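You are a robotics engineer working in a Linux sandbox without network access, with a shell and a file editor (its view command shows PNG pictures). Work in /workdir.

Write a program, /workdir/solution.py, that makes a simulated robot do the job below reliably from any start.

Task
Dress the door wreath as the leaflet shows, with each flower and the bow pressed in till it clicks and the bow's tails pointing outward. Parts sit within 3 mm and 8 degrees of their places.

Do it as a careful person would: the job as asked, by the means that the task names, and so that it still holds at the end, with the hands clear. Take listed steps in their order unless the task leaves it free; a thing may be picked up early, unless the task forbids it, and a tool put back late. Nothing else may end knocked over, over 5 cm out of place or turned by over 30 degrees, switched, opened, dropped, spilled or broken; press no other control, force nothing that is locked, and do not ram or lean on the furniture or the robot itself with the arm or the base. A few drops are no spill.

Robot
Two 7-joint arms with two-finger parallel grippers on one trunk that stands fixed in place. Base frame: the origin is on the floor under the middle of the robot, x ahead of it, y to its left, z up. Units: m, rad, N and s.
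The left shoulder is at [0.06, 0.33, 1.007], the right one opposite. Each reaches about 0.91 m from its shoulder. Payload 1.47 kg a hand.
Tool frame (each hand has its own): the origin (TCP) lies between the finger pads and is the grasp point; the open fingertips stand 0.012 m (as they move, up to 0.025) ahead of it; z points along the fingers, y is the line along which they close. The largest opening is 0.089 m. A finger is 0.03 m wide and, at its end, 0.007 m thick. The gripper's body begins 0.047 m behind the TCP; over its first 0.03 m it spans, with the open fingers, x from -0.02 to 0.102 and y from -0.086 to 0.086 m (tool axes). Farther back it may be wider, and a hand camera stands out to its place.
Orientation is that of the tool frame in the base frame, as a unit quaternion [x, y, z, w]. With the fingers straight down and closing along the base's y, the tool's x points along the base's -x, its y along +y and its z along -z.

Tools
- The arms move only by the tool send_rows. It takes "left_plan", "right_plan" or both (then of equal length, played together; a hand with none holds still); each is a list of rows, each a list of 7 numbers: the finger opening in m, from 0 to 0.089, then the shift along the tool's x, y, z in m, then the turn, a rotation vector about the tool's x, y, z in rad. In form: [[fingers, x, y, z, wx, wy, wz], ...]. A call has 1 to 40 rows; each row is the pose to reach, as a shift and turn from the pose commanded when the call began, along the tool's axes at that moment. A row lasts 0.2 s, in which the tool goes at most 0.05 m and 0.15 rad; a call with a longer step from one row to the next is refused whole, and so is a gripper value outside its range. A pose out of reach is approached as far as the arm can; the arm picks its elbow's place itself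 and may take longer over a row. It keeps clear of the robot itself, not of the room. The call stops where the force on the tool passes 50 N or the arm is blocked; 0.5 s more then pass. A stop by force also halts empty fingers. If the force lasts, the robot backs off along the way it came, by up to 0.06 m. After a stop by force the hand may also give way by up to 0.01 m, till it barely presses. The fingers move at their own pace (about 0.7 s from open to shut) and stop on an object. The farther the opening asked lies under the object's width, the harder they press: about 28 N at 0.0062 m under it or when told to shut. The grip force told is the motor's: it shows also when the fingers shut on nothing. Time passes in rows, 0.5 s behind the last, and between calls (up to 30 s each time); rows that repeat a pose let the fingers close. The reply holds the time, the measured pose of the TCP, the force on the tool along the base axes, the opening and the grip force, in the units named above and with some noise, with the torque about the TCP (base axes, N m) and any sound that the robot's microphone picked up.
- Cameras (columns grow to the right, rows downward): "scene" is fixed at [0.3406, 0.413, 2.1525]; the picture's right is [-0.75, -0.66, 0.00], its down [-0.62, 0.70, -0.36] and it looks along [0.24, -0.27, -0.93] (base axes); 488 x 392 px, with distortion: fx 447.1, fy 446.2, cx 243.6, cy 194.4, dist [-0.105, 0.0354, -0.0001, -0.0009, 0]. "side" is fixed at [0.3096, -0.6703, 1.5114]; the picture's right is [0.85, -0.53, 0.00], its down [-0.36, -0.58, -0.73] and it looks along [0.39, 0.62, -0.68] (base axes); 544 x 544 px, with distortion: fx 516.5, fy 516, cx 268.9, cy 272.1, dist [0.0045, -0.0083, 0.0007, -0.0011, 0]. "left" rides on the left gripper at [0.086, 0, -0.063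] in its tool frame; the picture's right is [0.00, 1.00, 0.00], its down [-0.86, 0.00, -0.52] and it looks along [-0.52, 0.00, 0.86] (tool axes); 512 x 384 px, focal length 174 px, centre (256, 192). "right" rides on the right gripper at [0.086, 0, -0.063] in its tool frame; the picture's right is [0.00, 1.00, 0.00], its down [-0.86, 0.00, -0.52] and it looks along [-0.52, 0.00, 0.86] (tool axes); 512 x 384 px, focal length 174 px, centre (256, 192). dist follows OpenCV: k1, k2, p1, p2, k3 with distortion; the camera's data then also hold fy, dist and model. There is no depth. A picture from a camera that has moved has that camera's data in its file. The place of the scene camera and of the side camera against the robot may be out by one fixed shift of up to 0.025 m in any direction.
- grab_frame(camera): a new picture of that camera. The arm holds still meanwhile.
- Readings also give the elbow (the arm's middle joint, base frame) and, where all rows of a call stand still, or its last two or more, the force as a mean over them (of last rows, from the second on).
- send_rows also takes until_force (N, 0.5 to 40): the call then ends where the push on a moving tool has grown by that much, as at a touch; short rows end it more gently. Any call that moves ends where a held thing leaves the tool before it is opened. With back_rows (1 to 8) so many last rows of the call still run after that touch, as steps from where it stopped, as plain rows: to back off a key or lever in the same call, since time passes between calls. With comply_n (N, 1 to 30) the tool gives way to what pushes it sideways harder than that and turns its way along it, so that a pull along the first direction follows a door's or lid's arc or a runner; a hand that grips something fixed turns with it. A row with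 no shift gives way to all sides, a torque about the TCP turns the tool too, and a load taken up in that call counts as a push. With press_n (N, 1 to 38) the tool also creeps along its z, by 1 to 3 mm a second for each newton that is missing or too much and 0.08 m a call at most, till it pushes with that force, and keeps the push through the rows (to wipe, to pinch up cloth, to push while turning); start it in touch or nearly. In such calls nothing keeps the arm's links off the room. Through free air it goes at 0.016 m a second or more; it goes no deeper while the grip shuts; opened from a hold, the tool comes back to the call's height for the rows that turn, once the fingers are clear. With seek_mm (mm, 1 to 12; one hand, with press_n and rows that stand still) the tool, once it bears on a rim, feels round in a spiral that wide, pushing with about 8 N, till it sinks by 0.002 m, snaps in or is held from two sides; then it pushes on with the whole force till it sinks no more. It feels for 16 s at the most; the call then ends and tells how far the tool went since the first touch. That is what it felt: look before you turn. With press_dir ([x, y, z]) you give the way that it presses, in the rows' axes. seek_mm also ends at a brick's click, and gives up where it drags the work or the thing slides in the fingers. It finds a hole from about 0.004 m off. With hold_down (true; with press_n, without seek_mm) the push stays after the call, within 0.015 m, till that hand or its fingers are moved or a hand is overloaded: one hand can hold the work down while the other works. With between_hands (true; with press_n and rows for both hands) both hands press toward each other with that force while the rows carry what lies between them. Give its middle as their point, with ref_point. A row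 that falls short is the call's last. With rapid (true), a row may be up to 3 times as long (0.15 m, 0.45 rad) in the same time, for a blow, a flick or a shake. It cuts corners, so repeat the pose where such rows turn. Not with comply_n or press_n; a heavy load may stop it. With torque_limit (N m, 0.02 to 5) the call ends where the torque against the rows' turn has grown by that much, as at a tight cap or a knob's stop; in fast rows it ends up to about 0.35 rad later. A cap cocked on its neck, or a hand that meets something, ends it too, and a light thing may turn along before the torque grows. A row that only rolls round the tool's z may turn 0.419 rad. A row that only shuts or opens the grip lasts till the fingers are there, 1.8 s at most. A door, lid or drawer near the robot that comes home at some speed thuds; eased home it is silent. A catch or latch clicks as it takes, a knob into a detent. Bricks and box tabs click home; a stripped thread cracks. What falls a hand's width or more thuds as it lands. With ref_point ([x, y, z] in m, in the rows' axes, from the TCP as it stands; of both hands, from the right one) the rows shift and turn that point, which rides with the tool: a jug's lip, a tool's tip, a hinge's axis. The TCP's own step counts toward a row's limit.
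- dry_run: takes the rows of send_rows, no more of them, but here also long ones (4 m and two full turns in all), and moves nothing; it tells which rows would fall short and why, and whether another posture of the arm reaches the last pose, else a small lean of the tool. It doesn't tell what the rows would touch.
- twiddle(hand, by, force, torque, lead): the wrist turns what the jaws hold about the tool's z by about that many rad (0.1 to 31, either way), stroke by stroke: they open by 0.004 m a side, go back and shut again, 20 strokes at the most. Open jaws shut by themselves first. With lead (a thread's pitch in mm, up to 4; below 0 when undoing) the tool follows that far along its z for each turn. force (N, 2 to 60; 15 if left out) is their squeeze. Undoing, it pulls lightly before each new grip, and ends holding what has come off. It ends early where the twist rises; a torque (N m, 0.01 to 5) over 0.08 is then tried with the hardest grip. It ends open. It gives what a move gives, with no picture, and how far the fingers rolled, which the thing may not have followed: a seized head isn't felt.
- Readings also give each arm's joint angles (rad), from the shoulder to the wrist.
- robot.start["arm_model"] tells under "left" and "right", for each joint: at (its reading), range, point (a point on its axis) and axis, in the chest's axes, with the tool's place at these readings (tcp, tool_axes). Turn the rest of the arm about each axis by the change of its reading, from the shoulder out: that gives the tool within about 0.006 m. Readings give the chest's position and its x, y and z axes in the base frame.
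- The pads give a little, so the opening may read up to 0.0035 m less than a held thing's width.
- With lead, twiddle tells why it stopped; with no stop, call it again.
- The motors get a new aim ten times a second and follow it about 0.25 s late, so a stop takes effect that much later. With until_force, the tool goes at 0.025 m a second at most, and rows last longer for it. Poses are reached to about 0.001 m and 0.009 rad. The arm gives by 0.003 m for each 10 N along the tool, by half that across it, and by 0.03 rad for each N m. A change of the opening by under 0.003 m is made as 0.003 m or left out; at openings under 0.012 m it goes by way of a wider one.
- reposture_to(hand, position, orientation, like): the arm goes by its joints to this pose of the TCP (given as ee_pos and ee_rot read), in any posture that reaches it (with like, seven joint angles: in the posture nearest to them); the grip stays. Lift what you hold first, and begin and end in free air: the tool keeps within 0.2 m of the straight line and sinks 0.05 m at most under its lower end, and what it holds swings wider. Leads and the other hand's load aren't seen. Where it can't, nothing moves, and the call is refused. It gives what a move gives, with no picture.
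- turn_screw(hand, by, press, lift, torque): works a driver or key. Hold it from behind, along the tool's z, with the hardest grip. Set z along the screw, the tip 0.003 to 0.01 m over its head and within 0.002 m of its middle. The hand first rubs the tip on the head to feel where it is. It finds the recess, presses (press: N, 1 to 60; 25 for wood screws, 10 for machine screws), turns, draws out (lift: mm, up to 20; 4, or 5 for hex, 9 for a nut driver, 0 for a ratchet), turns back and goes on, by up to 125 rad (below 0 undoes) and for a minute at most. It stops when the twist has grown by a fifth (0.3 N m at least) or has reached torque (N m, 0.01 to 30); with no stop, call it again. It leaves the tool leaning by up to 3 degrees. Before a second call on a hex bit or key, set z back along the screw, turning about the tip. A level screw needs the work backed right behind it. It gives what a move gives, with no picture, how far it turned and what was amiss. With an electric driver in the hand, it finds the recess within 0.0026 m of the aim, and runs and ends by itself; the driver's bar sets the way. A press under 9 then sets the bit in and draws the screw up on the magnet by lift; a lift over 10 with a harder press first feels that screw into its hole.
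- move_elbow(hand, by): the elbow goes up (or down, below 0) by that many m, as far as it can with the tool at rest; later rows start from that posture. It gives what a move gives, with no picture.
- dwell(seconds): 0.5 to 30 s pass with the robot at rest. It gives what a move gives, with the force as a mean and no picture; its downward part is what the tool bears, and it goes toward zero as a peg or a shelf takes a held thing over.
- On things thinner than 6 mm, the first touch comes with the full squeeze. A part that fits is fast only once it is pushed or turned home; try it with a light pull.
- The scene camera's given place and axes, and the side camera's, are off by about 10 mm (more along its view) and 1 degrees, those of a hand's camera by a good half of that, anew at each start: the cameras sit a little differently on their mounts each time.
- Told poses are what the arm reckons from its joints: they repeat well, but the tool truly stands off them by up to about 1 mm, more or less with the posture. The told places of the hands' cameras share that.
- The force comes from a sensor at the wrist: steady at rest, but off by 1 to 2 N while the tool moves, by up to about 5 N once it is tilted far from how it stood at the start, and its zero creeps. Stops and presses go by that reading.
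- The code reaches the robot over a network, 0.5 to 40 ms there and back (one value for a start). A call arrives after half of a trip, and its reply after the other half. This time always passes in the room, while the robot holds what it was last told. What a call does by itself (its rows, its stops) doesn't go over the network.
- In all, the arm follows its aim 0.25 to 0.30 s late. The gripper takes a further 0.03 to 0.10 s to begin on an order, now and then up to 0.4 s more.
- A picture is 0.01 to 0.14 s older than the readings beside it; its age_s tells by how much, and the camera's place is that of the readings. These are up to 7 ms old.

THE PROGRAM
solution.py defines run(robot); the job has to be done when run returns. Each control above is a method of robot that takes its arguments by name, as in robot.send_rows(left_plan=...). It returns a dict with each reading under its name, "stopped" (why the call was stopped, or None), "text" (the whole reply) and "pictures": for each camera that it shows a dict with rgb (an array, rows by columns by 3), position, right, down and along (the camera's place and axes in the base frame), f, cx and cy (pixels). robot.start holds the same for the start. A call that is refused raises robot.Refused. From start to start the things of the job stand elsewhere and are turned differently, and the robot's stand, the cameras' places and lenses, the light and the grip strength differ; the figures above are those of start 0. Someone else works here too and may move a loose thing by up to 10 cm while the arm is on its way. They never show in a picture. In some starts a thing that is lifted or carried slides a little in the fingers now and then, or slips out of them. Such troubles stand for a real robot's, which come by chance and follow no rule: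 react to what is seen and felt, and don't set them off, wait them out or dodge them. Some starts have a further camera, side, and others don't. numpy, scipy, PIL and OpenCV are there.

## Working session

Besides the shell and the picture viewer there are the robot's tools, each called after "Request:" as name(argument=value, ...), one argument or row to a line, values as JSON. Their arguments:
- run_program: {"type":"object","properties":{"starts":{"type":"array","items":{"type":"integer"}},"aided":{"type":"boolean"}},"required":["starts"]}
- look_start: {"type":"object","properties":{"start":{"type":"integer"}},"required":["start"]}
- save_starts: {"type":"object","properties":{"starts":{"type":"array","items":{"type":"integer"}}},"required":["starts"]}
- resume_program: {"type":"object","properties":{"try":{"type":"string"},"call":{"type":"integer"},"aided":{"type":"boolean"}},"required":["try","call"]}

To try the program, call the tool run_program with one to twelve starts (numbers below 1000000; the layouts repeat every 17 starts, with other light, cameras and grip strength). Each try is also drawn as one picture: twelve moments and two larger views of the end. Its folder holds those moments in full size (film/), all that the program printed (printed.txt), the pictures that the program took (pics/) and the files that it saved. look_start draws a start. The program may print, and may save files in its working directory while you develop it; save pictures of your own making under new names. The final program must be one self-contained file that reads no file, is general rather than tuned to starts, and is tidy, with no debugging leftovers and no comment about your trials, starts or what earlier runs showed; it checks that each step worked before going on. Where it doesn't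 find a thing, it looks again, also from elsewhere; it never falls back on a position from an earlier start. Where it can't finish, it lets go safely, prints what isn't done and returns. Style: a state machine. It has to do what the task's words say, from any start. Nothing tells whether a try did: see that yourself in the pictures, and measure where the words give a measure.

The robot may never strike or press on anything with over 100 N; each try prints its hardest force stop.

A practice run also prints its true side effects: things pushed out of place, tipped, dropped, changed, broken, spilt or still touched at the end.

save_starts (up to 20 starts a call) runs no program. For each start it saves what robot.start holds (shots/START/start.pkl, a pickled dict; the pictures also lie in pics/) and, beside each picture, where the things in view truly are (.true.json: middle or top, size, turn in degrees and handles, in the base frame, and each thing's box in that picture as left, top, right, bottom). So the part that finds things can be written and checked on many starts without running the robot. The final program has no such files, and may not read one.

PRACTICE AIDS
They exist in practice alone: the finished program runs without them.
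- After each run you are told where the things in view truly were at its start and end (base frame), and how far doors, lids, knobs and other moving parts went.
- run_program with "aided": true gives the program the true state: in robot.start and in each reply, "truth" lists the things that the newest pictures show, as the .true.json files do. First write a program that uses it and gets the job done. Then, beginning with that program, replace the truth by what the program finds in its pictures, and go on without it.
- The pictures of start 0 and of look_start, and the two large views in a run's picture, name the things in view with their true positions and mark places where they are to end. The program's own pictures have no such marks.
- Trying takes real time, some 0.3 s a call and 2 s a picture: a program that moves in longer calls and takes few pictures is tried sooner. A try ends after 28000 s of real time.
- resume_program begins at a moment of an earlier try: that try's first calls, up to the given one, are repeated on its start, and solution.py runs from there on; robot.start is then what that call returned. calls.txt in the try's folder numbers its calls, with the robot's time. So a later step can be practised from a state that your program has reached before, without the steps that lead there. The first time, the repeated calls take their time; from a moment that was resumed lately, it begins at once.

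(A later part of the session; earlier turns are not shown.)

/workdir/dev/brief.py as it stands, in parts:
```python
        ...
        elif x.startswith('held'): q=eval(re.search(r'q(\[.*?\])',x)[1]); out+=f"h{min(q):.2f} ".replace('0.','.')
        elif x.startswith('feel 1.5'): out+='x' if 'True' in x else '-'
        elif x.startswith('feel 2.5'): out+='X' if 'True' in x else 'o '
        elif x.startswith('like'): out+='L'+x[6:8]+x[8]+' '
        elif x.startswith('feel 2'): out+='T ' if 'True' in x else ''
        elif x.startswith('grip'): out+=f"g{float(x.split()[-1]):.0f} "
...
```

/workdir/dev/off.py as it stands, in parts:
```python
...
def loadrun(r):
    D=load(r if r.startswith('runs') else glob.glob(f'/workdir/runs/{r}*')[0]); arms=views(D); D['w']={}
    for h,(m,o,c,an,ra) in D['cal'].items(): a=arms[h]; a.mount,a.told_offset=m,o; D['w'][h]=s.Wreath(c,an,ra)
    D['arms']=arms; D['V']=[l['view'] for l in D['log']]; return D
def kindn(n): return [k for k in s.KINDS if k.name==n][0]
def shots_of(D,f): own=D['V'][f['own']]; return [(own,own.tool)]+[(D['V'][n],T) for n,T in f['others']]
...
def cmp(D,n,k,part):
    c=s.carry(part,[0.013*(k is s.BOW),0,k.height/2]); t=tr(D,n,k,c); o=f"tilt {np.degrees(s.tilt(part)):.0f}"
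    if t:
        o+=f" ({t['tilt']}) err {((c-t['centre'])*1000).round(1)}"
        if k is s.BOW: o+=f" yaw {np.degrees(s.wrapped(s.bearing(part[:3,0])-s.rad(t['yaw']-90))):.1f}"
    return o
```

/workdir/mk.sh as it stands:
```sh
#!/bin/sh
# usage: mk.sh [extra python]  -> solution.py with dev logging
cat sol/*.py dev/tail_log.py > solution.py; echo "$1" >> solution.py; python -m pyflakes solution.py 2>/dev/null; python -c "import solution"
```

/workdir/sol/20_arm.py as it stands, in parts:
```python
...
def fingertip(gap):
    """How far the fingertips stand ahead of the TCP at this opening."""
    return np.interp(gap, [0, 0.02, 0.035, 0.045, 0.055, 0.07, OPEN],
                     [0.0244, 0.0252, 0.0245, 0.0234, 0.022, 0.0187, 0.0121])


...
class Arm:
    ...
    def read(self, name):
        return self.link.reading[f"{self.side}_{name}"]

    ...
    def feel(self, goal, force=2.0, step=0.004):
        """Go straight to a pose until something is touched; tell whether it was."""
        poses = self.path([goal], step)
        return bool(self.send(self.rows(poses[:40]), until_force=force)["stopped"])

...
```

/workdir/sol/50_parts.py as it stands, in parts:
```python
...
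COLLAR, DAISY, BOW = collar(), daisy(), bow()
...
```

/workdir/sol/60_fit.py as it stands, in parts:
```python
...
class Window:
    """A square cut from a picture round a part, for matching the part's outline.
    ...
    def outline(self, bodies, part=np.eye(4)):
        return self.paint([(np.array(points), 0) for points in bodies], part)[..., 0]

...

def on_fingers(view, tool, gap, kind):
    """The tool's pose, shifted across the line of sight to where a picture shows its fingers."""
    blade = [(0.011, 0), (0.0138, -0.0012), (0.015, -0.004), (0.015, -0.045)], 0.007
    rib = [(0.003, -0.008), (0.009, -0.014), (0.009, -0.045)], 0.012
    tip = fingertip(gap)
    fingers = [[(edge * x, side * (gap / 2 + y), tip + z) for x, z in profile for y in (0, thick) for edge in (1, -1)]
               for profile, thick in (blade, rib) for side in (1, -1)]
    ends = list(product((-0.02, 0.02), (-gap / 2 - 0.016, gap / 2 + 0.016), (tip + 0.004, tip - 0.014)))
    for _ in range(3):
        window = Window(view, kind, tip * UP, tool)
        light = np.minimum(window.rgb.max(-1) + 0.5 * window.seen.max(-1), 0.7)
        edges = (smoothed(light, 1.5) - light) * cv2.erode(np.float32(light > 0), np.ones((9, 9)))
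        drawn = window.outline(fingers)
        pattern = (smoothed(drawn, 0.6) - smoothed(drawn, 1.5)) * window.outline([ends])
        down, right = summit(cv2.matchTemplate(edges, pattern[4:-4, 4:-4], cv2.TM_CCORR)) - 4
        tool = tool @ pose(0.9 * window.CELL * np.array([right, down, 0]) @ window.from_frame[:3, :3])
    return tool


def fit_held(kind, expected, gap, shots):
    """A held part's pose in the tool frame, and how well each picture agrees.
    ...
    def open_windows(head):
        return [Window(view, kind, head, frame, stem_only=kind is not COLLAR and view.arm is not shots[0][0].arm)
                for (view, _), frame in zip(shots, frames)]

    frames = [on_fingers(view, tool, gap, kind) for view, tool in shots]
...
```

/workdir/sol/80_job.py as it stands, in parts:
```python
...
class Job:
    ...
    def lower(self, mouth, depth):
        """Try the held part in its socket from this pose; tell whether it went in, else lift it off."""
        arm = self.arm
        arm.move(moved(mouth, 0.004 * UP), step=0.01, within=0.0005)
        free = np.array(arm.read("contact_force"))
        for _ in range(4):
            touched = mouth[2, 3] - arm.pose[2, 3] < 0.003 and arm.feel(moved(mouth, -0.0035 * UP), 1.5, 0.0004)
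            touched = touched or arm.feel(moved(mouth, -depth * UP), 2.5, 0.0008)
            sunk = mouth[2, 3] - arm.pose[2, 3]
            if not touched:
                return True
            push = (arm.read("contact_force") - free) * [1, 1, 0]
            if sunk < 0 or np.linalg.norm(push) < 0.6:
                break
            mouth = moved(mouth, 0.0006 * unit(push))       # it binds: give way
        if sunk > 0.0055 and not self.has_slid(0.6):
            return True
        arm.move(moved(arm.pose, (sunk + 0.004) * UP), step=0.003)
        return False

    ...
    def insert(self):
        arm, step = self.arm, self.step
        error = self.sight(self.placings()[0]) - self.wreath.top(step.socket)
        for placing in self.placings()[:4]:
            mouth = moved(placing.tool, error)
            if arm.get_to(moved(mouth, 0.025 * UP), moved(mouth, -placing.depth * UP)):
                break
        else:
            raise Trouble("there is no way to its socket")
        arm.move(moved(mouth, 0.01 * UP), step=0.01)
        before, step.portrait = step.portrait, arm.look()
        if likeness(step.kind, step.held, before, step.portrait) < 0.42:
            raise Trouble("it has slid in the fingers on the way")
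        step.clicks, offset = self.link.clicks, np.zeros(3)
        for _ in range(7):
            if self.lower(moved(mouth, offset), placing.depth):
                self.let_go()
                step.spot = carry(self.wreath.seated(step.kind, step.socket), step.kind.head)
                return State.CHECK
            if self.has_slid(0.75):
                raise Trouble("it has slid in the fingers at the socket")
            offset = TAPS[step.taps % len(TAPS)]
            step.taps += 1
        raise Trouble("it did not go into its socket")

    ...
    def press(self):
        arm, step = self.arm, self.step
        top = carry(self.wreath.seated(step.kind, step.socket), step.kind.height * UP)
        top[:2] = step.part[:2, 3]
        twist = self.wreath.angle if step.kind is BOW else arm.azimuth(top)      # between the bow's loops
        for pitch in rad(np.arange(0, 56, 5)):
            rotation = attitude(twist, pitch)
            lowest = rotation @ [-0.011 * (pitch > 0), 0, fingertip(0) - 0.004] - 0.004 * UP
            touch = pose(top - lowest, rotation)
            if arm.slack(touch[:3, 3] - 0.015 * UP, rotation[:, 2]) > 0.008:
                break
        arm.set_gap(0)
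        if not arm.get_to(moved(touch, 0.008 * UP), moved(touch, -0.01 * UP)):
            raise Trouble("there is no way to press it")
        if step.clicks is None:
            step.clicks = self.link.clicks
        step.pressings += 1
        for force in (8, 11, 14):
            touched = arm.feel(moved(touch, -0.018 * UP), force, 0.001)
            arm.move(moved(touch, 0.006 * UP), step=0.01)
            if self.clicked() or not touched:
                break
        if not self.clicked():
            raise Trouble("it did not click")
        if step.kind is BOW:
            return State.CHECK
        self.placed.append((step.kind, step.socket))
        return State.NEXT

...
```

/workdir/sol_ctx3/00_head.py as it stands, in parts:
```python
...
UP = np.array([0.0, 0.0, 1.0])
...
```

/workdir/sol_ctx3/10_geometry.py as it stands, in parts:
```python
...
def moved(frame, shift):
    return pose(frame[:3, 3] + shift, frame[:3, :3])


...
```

View /workdir/v/a.png

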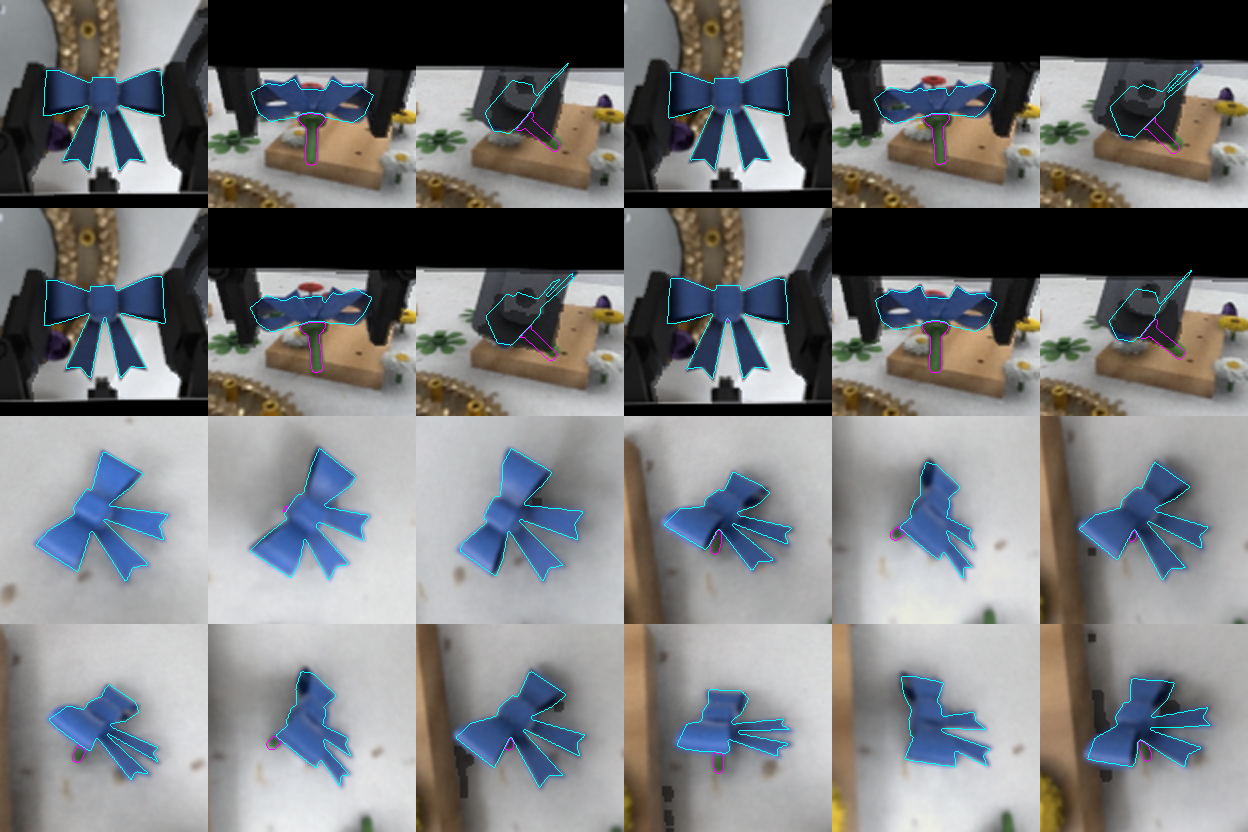

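```bash
cd /workdir && python - <<'EOF'
p='sol/60_fit.py'; s=open(p).read()
s=s.replace('''def on_fingers(view, tool, gap, kind):
    """The tool's pose, shifted across the line of sight to where a picture shows its fingers."""
    blade = [(0.011, 0), (0.0138, -0.0012), (0.015, -0.004), (0.015, -0.045)], 0.007
    rib = [(0.003, -0.008), (0.009, -0.014), (0.009, -0.045)], 0.012
    tip = fingertip(gap)
    fingers = [[(edge * x, side * (gap / 2 + y), tip + z) for x, z in profile for y in (0, thick) for edge in (1, -1)]
               for profile, thick in (blade, rib) for side in (1, -1)]
    ends''','''def finger_bodies(gap):
    """The ends of the fingers, as convex pieces in the tool frame."""
    blade = [(0.011, 0), (0.0138, -0.0012), (0.015, -0.004), (0.015, -0.045)], 0.007
    rib = [(0.003, -0.008), (0.009, -0.014), (0.009, -0.045)], 0.012
    inner, tip = gap / 2 + 0.0005, fingertip(gap)
    return [[(edge * x, side * (inner + y), tip + z) for x, z in profile for y in (0, thick) for edge in (1, -1)]
            for profile, thick in (blade, rib) for side in (1, -1)]


def on_fingers(view, tool, gap, kind):
    """The tool's pose, shifted across the line of sight to where a picture shows its fingers."""
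    tip = fingertip(gap)
    ends''')
s=s.replace("drawn = window.outline(fingers)","drawn = window.outline(finger_bodies(gap))")
s=s.replace('''        return [Window(view, kind, head, frame, stem_only=kind is not COLLAR and view.arm is not shots[0][0].arm)
                for (view, _), frame in zip(shots, frames)]
''','''        windows = [Window(view, kind, head, frame, stem_only=n > 0 and kind is not COLLAR)
                   for n, ((view, _), frame) in enumerate(zip(shots, frames))]
        for window in windows:
            if window.stem_only:
                window.weight *= 1 - window.outline(finger_bodies(gap))[..., None]
        return windows
''')
open(p,'w').write(s)
p='sol/80_job.py'; s=open(p).read()
s=s.replace("arm.feel(moved(mouth, -0.0035 * UP), 1.5, 0.0004)","arm.feel(moved(mouth, -0.0035 * UP), 3.0, 0.0004)")
s=s.replace("arm.feel(moved(mouth, -depth * UP), 2.5, 0.0008)","arm.feel(moved(mouth, -depth * UP), 3.1, 0.0008)")
s=s.replace("step.portrait) < 0.42:","step.portrait) < 0.35:")
s=s.replace("for force in (8, 11, 14):","for force in (8, 11, 14, 17, 20, 24):")
open(p,'w').write(s)
p='dev/brief.py'; s=open(p).read()
s=s.replace("x.startswith('feel 1.5')","x.startswith(('feel 1.5','feel 3.0'))").replace("x.startswith('feel 2.5')","x.startswith(('feel 2.5','feel 3.1'))").replace("elif x.startswith('feel 2'):","elif re.match(r'feel \\d\\d? ',x): out+='p'+x.split()[1]+' '\n        elif x.startswith('unwind'): out+='U '\n        elif x.startswith('feel 2.0'):")
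open(p,'w').write(s)
EOF
cat > dev/v18.py <<'EOF'
from off import *
import collections
E=collections.defaultdict(list)
for r in sorted(glob.glob('/workdir/runs/016_*')):
    D=loadrun('runs/'+r.split('/')[-1]); last=None
    for f in D['fits']:
        if f['what']=='held':
            if last is not None and np.abs(last-f['part']).max()<0.05: continue
            k=kindn(f['kind']); last=f['part']; sh=shots_of(D,f); P,q=s.fit_held(k,f['expected'],f['gap'],sh)
            print(r[-2:],f['own'],k.name,q.round(2),cmp(D,f['own'],k,sh[0][1]@P),((P-f['part'])[:3,3]*1000).round(1))
EOF
python dev/v18.py; ./mk.sh "LEAFLET[:]=[(BOW,6),(DAISY,0)]; MOST_STATES=30; VERBOSE=False"
```

```text
17 24 purple rose [0.84 0.74 0.68] tilt 23 [ 0.2  0.7 -0.2]
17 35 bow [0.78 0.72 0.69] tilt 12 (11) err [-0.5  0.1  0.2] yaw 1.9 [-0.4 -0.9  0.6]
17 51 bow [0.79 0.68 0.54] tilt 16 (12) err [-0.6 -2.5  2.5] yaw -1.3 [-2.1 -0.2  0.1]
18 24 purple rose [0.84 0.82 0.73] tilt 30 [-0.1 -0.1 -0. ]
18 39 bow [0.75 0.72 0.84] tilt 20 (20) err [-1.  -1.1  0.3] yaw 2.6 [-0.3  1.1  0.3]
20 24 purple rose [0.93 0.63 0.76] tilt 2 [0.  0.1 0.1]
22 24 purple rose [0.89 0.58 0.64] tilt 19 [ 0.  -0.4  0. ]
22 35 bow [0.88 0.77 0.86] tilt 24 (22) err [-0.2  1.6  1.5] yaw -0.6 [ 0.6 -2.3 -1.4]
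22 51 bow [0.83 0.84 0.61] tilt 48 (46) err [-0.8  1.6  0.6] yaw 0.6 [-2.1 -0.2 -0.3]
22 54 bow [0.84 0.88 0.33] tilt 45 (45) err [-0.4  0.5  1.4] yaw 3.3 [-1.4 -0.6  0.4]
22 67 bow [0.83 0.86 0.6 ] tilt 45 (44) err [-0.1  0.6  1. ] yaw -0.3 [-2.1 -0.4 -0.5]
22 92 bow [0.84 0.87 0.37] tilt 45 (44) err [-0.5  0.9  0.9] yaw -3.2 [-2.3  0.4 -0.4]
22 115 bow [0.84 0.89 0.54] tilt 47 (45) err [-0.7  1.5  0.7] yaw -0.2 [-2.1  0.  -0.3]
25 24 purple rose [0.92 0.79 0.79] tilt 19 [-0.  -0.2 -0. ]
25 35 bow [0.79 0.8  0.84] tilt 20 (20) err [-0.9 -0.3  0. ] yaw -2.2 [ 0.3 -0.8 -0.3]
25 67 bow [0.77 0.84 0.82] tilt 14 (15) err [-0.9  0.  -0.9] yaw -0.5 [ 0.8 -0.2 -0.4]
```

Request:
run_program(
  starts=[17,20,22,28],
  aided=true,
)

```text
start 17: the program ran to its end; ended at 394 s after 298 calls; force stops 0; side effects: none; picture: runs/021_start17/film.png
truly, at the start (base frame, m): leaf collar middle [0.744, 0.395, 0.745], turned -174.0 degrees; leaf collar middle [0.805, 0.279, 0.745], turned 67.0 degrees; leaf collar middle [0.745, -0.165, 0.745], turned -26.0 degrees; leaf collar middle [0.745, -0.265, 0.745], turned 4.0 degrees; blue ribbon bow middle [0.857, -0.39, 0.759], turned -55.0 degrees; purple paper rose middle [0.495, -0.254, 0.752], turned -128.0 degrees; red paper gerbera middle [0.653, 0.537, 0.758], turned 166.0 degrees; white paper daisy middle [0.636, 0.35, 0.762], turned -90.0 degrees; pink paper rose middle [0.636, -0.322, 0.766], turned -90.0 degrees; yellow paper gerbera middle [0.688, -0.474, 0.758], turned -115.0 degrees; white paper daisy middle [0.512, 0.248, 0.758], turned 43.0 degrees; white paper daisy middle [0.636, -0.178, 0.762], turned -90.0 degrees; yellow paper gerbera middle [0.86, 0.48, 0.758], turned 69.0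 degrees; pink paper rose middle [0.591, 0.24, 0.766], turned 72.0 degrees; white paper daisy middle [0.517, -0.145, 0.758], turned 72.0 degrees; red paper gerbera middle [0.556, -0.376, 0.758], turned -77.0 degrees
truly, at the end (base frame, m): leaf collar middle [0.744, 0.395, 0.745], turned -174.0 degrees; leaf collar middle [0.805, 0.279, 0.745], turned 67.0 degrees; leaf collar middle [0.745, -0.165, 0.745], turned -26.0 degrees; leaf collar middle [0.745, -0.265, 0.745], turned 4.0 degrees; blue ribbon bow middle [0.548, 0.051, 0.767], turned -89.0 degrees; purple paper rose middle [0.495, -0.254, 0.752], turned -128.0 degrees; red paper gerbera middle [0.653, 0.537, 0.758], turned 166.0 degrees; white paper daisy middle [0.636, 0.35, 0.762], turned -90.0 degrees; pink paper rose middle [0.636, -0.322, 0.766], turned -90.0 degrees; yellow paper gerbera middle [0.688, -0.474, 0.758], turned -115.0 degrees; white paper daisy middle [0.797, 0.079, 0.766], turned 35.0 degrees; white paper daisy middle [0.636, -0.178, 0.762], turned -90.0 degrees; yellow paper gerbera middle [0.86, 0.48, 0.758], turned 69.0 degrees; pink paper rose middle [0.591, 0.24, 0.766], turned 72.0 degrees; white paper daisy middle [0.517, -0.145, 0.758], turned 72.0 degrees; red paper gerbera middle [0.556, -0.376, 0.758], turned -77.0 degrees
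                                                                                                                                                                                                                                                                                                                                                                                                                                                                                                                                                                                                                                                                                                                                                                                                                                                                                                                                                                                                                                                                                                                                                                                                                                                                                                                                                                                                                                                                                                                                                                                                                                                                                                                                                                                                                                                                                                                                                                                                                                                                                                                                                                                                                                                                                                                                                                                                                                                                                                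                                                                              
real 401 pictures 62

start 20: the program ran to its end; ended at 257 s after 206 calls; force stops 0; side effects: none; picture: runs/021_start20/film.png
truly, at the start (base frame, m): leaf collar middle [0.754, 0.376, 0.745], turned -174.0 degrees; leaf collar middle [0.761, 0.262, 0.745], turned 67.0 degrees; leaf collar middle [0.761, -0.181, 0.745], turned 116.0 degrees; leaf collar middle [0.852, -0.369, 0.745], turned 165.0 degrees; blue ribbon bow middle [0.604, -0.447, 0.759], turned -44.0 degrees; purple paper rose middle [0.53, -0.413, 0.752], turned -11.0 degrees; red paper gerbera middle [0.56, 0.422, 0.762], turned -90.0 degrees; white paper daisy middle [0.751, 0.525, 0.758], turned 95.0 degrees; pink paper rose middle [0.835, -0.286, 0.752], turned -138.0 degrees; yellow paper gerbera middle [0.566, -0.293, 0.762], turned -89.0 degrees; white paper daisy middle [0.507, 0.273, 0.758], turned 2.0 degrees; white paper daisy middle [0.815, -0.479, 0.758], turned 79.0 degrees; yellow paper gerbera middle [0.636, 0.422, 0.762], turned -90.0 degrees; pink paper rose middle [0.602, 0.522, 0.752], turned -3.0 degrees; white paper daisy middle [0.529, -0.194, 0.762], turned -108.0 degrees; red paper gerbera middle [0.642, -0.22, 0.762], turned -89.0 degrees
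truly, at the end (base frame, m): leaf collar middle [0.754, 0.376, 0.745], turned -174.0 degrees; leaf collar middle [0.761, 0.262, 0.745], turned 67.0 degrees; leaf collar middle [0.761, -0.181, 0.745], turned 116.0 degrees; leaf collar middle [0.852, -0.369, 0.745], turned 165.0 degrees; blue ribbon bow middle [0.548, 0.051, 0.767], turned -90.0 degrees; purple paper rose middle [0.53, -0.413, 0.752], turned -11.0 degrees; red paper gerbera middle [0.56, 0.422, 0.762], turned -90.0 degrees; white paper daisy middle [0.797, 0.079, 0.766], turned 58.0 degrees; pink paper rose middle [0.835, -0.286, 0.752], turned -138.0 degrees; yellow paper gerbera middle [0.566, -0.293, 0.762], turned -89.0 degrees; white paper daisy middle [0.507, 0.273, 0.758], turned 2.0 degrees; white paper daisy middle [0.815, -0.479, 0.758], turned 79.0 degrees; yellow paper gerbera middle [0.636, 0.422, 0.762], turned -90.0 degrees; pink paper rose middle [0.602, 0.522, 0.752], turned -3.0 degrees; white paper daisy middle [0.529, -0.194, 0.762], turned -108.0 degrees; red paper gerbera middle [0.642, -0.22, 0.762], turned -89.0 degrees
                                                                                                                                                                                                                                                                                                                                                                                                                                                                                                                                                                                                                                                                                                                                                                                                                                                                                                                                                                                                                                                                                                                                                                                                                                                                                                                    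                                                                                                                                                                                                                                                                                                                                                                                                                                                                                                                                                                                                                                                                                                                                                                                                                                                                                                                                                                                                                                                                                                                                                                                                                                                          
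real 245 pictures 45

start 22: the program ran to its end; ended at 258 s after 207 calls; force stops 0; side effects: none; picture: runs/021_start22/film.png
truly, at the start (base frame, m): leaf collar middle [0.843, 0.272, 0.745], turned 160.0 degrees; leaf collar middle [0.875, 0.158, 0.745], turned -170.0 degrees; leaf collar middle [0.739, -0.286, 0.745], turned -7.0 degrees; leaf collar middle [0.731, -0.403, 0.745], turned -171.0 degrees; blue ribbon bow middle [0.848, -0.34, 0.763], turned -94.0 degrees; purple paper rose middle [0.536, -0.493, 0.752], turned -21.0 degrees; red paper gerbera middle [0.56, 0.322, 0.762], turned -90.0 degrees; white paper daisy middle [0.573, 0.42, 0.758], turned -159.0 degrees; pink paper rose middle [0.636, -0.422, 0.766], turned -90.0 degrees; yellow paper gerbera middle [0.515, -0.408, 0.758], turned 178.0 degrees; white paper daisy middle [0.513, 0.184, 0.758], turned 170.0 degrees; white paper daisy middle [0.636, -0.278, 0.762], turned -90.0 degrees; yellow paper gerbera middle [0.683, 0.238, 0.758], turned 126.0 degrees; pink paper rose middle [0.786, 0.425, 0.752], turned 8.0 degrees; white paper daisy middle [0.511, -0.268, 0.758], turned 56.0 degrees; red paper gerbera middle [0.7, -0.502, 0.758], turned 40.0 degrees
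truly, at the end (base frame, m): leaf collar middle [0.843, 0.272, 0.745], turned 160.0 degrees; leaf collar middle [0.875, 0.158, 0.745], turned -170.0 degrees; leaf collar middle [0.739, -0.286, 0.745], turned -7.0 degrees; leaf collar middle [0.731, -0.403, 0.745], turned -171.0 degrees; blue ribbon bow middle [0.547, -0.049, 0.767], turned -90.0 degrees; purple paper rose middle [0.536, -0.493, 0.752], turned -21.0 degrees; red paper gerbera middle [0.56, 0.322, 0.762], turned -90.0 degrees; white paper daisy middle [0.573, 0.42, 0.758], turned -159.0 degrees; pink paper rose middle [0.636, -0.422, 0.766], turned -90.0 degrees; yellow paper gerbera middle [0.515, -0.408, 0.758], turned 178.0 degrees; white paper daisy middle [0.796, -0.022, 0.766], turned 155.0 degrees; white paper daisy middle [0.636, -0.278, 0.762], turned -90.0 degrees; yellow paper gerbera middle [0.683, 0.238, 0.758], turned 126.0 degrees; pink paper rose middle [0.786, 0.425, 0.752], turned 8.0 degrees; white paper daisy middle [0.511, -0.268, 0.758], turned 56.0 degrees; red paper gerbera middle [0.7, -0.502, 0.758], turned 40.0 degrees
                                                                                                                                                                                                                                                                                                                                                                                                                                                                                                                                                                                                                                                                                                                                                                                                                                                                                                                                                                                                                                                                                                                                                                                                                                                                                                                  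                                                                                                                                                                                                                                                                                                                                                                                                                                                                                                                                                                                                                                                                                                                                                                                                                                                                                                                                                                                                                                                                                                                                                                                                                                                            
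real 255 pictures 45

start 28: the program ran to its end; ended at 266 s after 209 calls; force stops 0; side effects: none; picture: runs/021_start28/film.png
truly, at the start (base frame, m): leaf collar middle [0.736, 0.39, 0.745], turned 91.0 degrees; leaf collar middle [0.747, 0.276, 0.745], turned -85.0 degrees; leaf collar middle [0.825, -0.174, 0.745], turned -3.0 degrees; leaf collar middle [0.852, -0.359, 0.745], turned -43.0 degrees; blue ribbon bow middle [0.559, -0.421, 0.759], turned 24.0 degrees; purple paper rose middle [0.564, -0.236, 0.766], turned -87.0 degrees; red paper gerbera middle [0.505, 0.458, 0.758], turned 119.0 degrees; white paper daisy middle [0.636, 0.35, 0.762], turned -90.0 degrees; pink paper rose middle [0.848, -0.267, 0.752], turned 1.0 degrees; yellow paper gerbera middle [0.521, -0.307, 0.758], turned 36.0 degrees; white paper daisy middle [0.485, 0.32, 0.758], turned -31.0 degrees; white paper daisy middle [0.636, -0.16, 0.762], turned -87.0 degrees; yellow paper gerbera middle [0.625, 0.502, 0.758], turned -105.0 degrees; pink paper rose middle [0.759, 0.519, 0.752], turned 75.0 degrees; white paper daisy middle [0.511, -0.177, 0.758], turned 35.0 degrees; red paper gerbera middle [0.651, -0.43, 0.758], turned 72.0 degrees
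truly, at the end (base frame, m): leaf collar middle [0.736, 0.39, 0.745], turned 91.0 degrees; leaf collar middle [0.747, 0.276, 0.745], turned -85.0 degrees; leaf collar middle [0.825, -0.174, 0.745], turned -3.0 degrees; leaf collar middle [0.852, -0.359, 0.745], turned -43.0 degrees; blue ribbon bow middle [0.548, 0.049, 0.767], turned -89.0 degrees; purple paper rose middle [0.564, -0.236, 0.766], turned -87.0 degrees; red paper gerbera middle [0.505, 0.458, 0.758], turned 119.0 degrees; white paper daisy middle [0.636, 0.35, 0.762], turned -90.0 degrees; pink paper rose middle [0.848, -0.267, 0.752], turned 1.0 degrees; yellow paper gerbera middle [0.521, -0.307, 0.758], turned 36.0 degrees; white paper daisy middle [0.797, 0.078, 0.766], turned -46.0 degrees; white paper daisy middle [0.636, -0.16, 0.762], turned -87.0 degrees; yellow paper gerbera middle [0.625, 0.502, 0.758], turned -105.0 degrees; pink paper rose middle [0.759, 0.519, 0.752], turned 75.0 degrees; white paper daisy middle [0.511, -0.177, 0.758], turned 35.0 degrees; red paper gerbera middle [0.651, -0.43, 0.758], turned 72.0 degrees
                                                                                                                                                                                                                                                                                                                                                                                                                                                                                                                                                                                                                                                                                                                                                                                                                                                                                                                                                                                                                                                                                                                                                                                                                                                                                                                         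                                                                                                                                                                                                                                                                                                                                                                                                                                                                                                                                                                                                                                                                                                                                                                                                                                                                                                                                                                                                                                                                                                                                                                                                                                                     
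real 259 pictures 45
```

```bash
cd /workdir && python dev/brief.py 021
```

```text
# 021_start17
R 
[73] bow 6: f.89 y0.2 {pick: it is no longer where it was seen} f.85t178 y179.9 g10 STAGE T f.81t178 y-179.8 g6 STAGE T f.51t67 y1.5 g11 h.77 R L.70 xL.99 xL.99 xL.99 xL.99 -XXL.93 R f.90 y-0.5 p8 p11 p14 snap p17 f.90 y0.2 
[309] daisy 0: f.92 g7 h.72 L.83 -o f.93 snap p8 REVIEW {The wreath is dressed.} {real 401 pictures 62} 
# 021_start20
R R 
[71] bow 6: f.88 y-0.0 g9 h.67 L.54 -o f.87 y0.0 p8 p11 p14 snap p17 f.88 y0.7 
[170] daisy 0: f.93 g8 h.83 L.80 -o f.93 snap p8 REVIEW {The wreath is dressed.} {real 245 pictures 45} 
# 021_start22
R R 
[72] bow 6: f.90 y-0.1 g8 h.74 L.79 -o f.89 y-0.2 p8 p11 p14 snap p17 f.89 y0.5 
[170] daisy 0: f.92 g6 h.63 L.80 -o f.91 snap p8 REVIEW {The wreath is dressed.} {real 255 pictures 45} 
# 021_start28
R 
[73] bow 6: R f.84 y-0.2 g9 R h.63 L.52 -o f.87 y0.1 p8 p11 p14 snap p17 f.87 y-0.3 
[180] daisy 0: f.91 g8 h.78 L.81 -o f.93 snap p8 REVIEW {The wreath is dressed.} {real 259 pictures 45} 
```

```bash
cd /workdir && python - <<'EOF'
p='sol/80_job.py'; s=open(p).read()
s=s.replace("for force in (8, 11, 14, 17, 20, 24):","for force in (17, 20, 24) if step.kind is BOW else (8, 11, 14):")
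open(p,'w').write(s)
EOF
./mk.sh "VERBOSE=False"; df -h /workdir | tail -1; du -sh runs
```

```text
/dev/vda        252G  3.6G   78G   5% /
2.1G	runs
```

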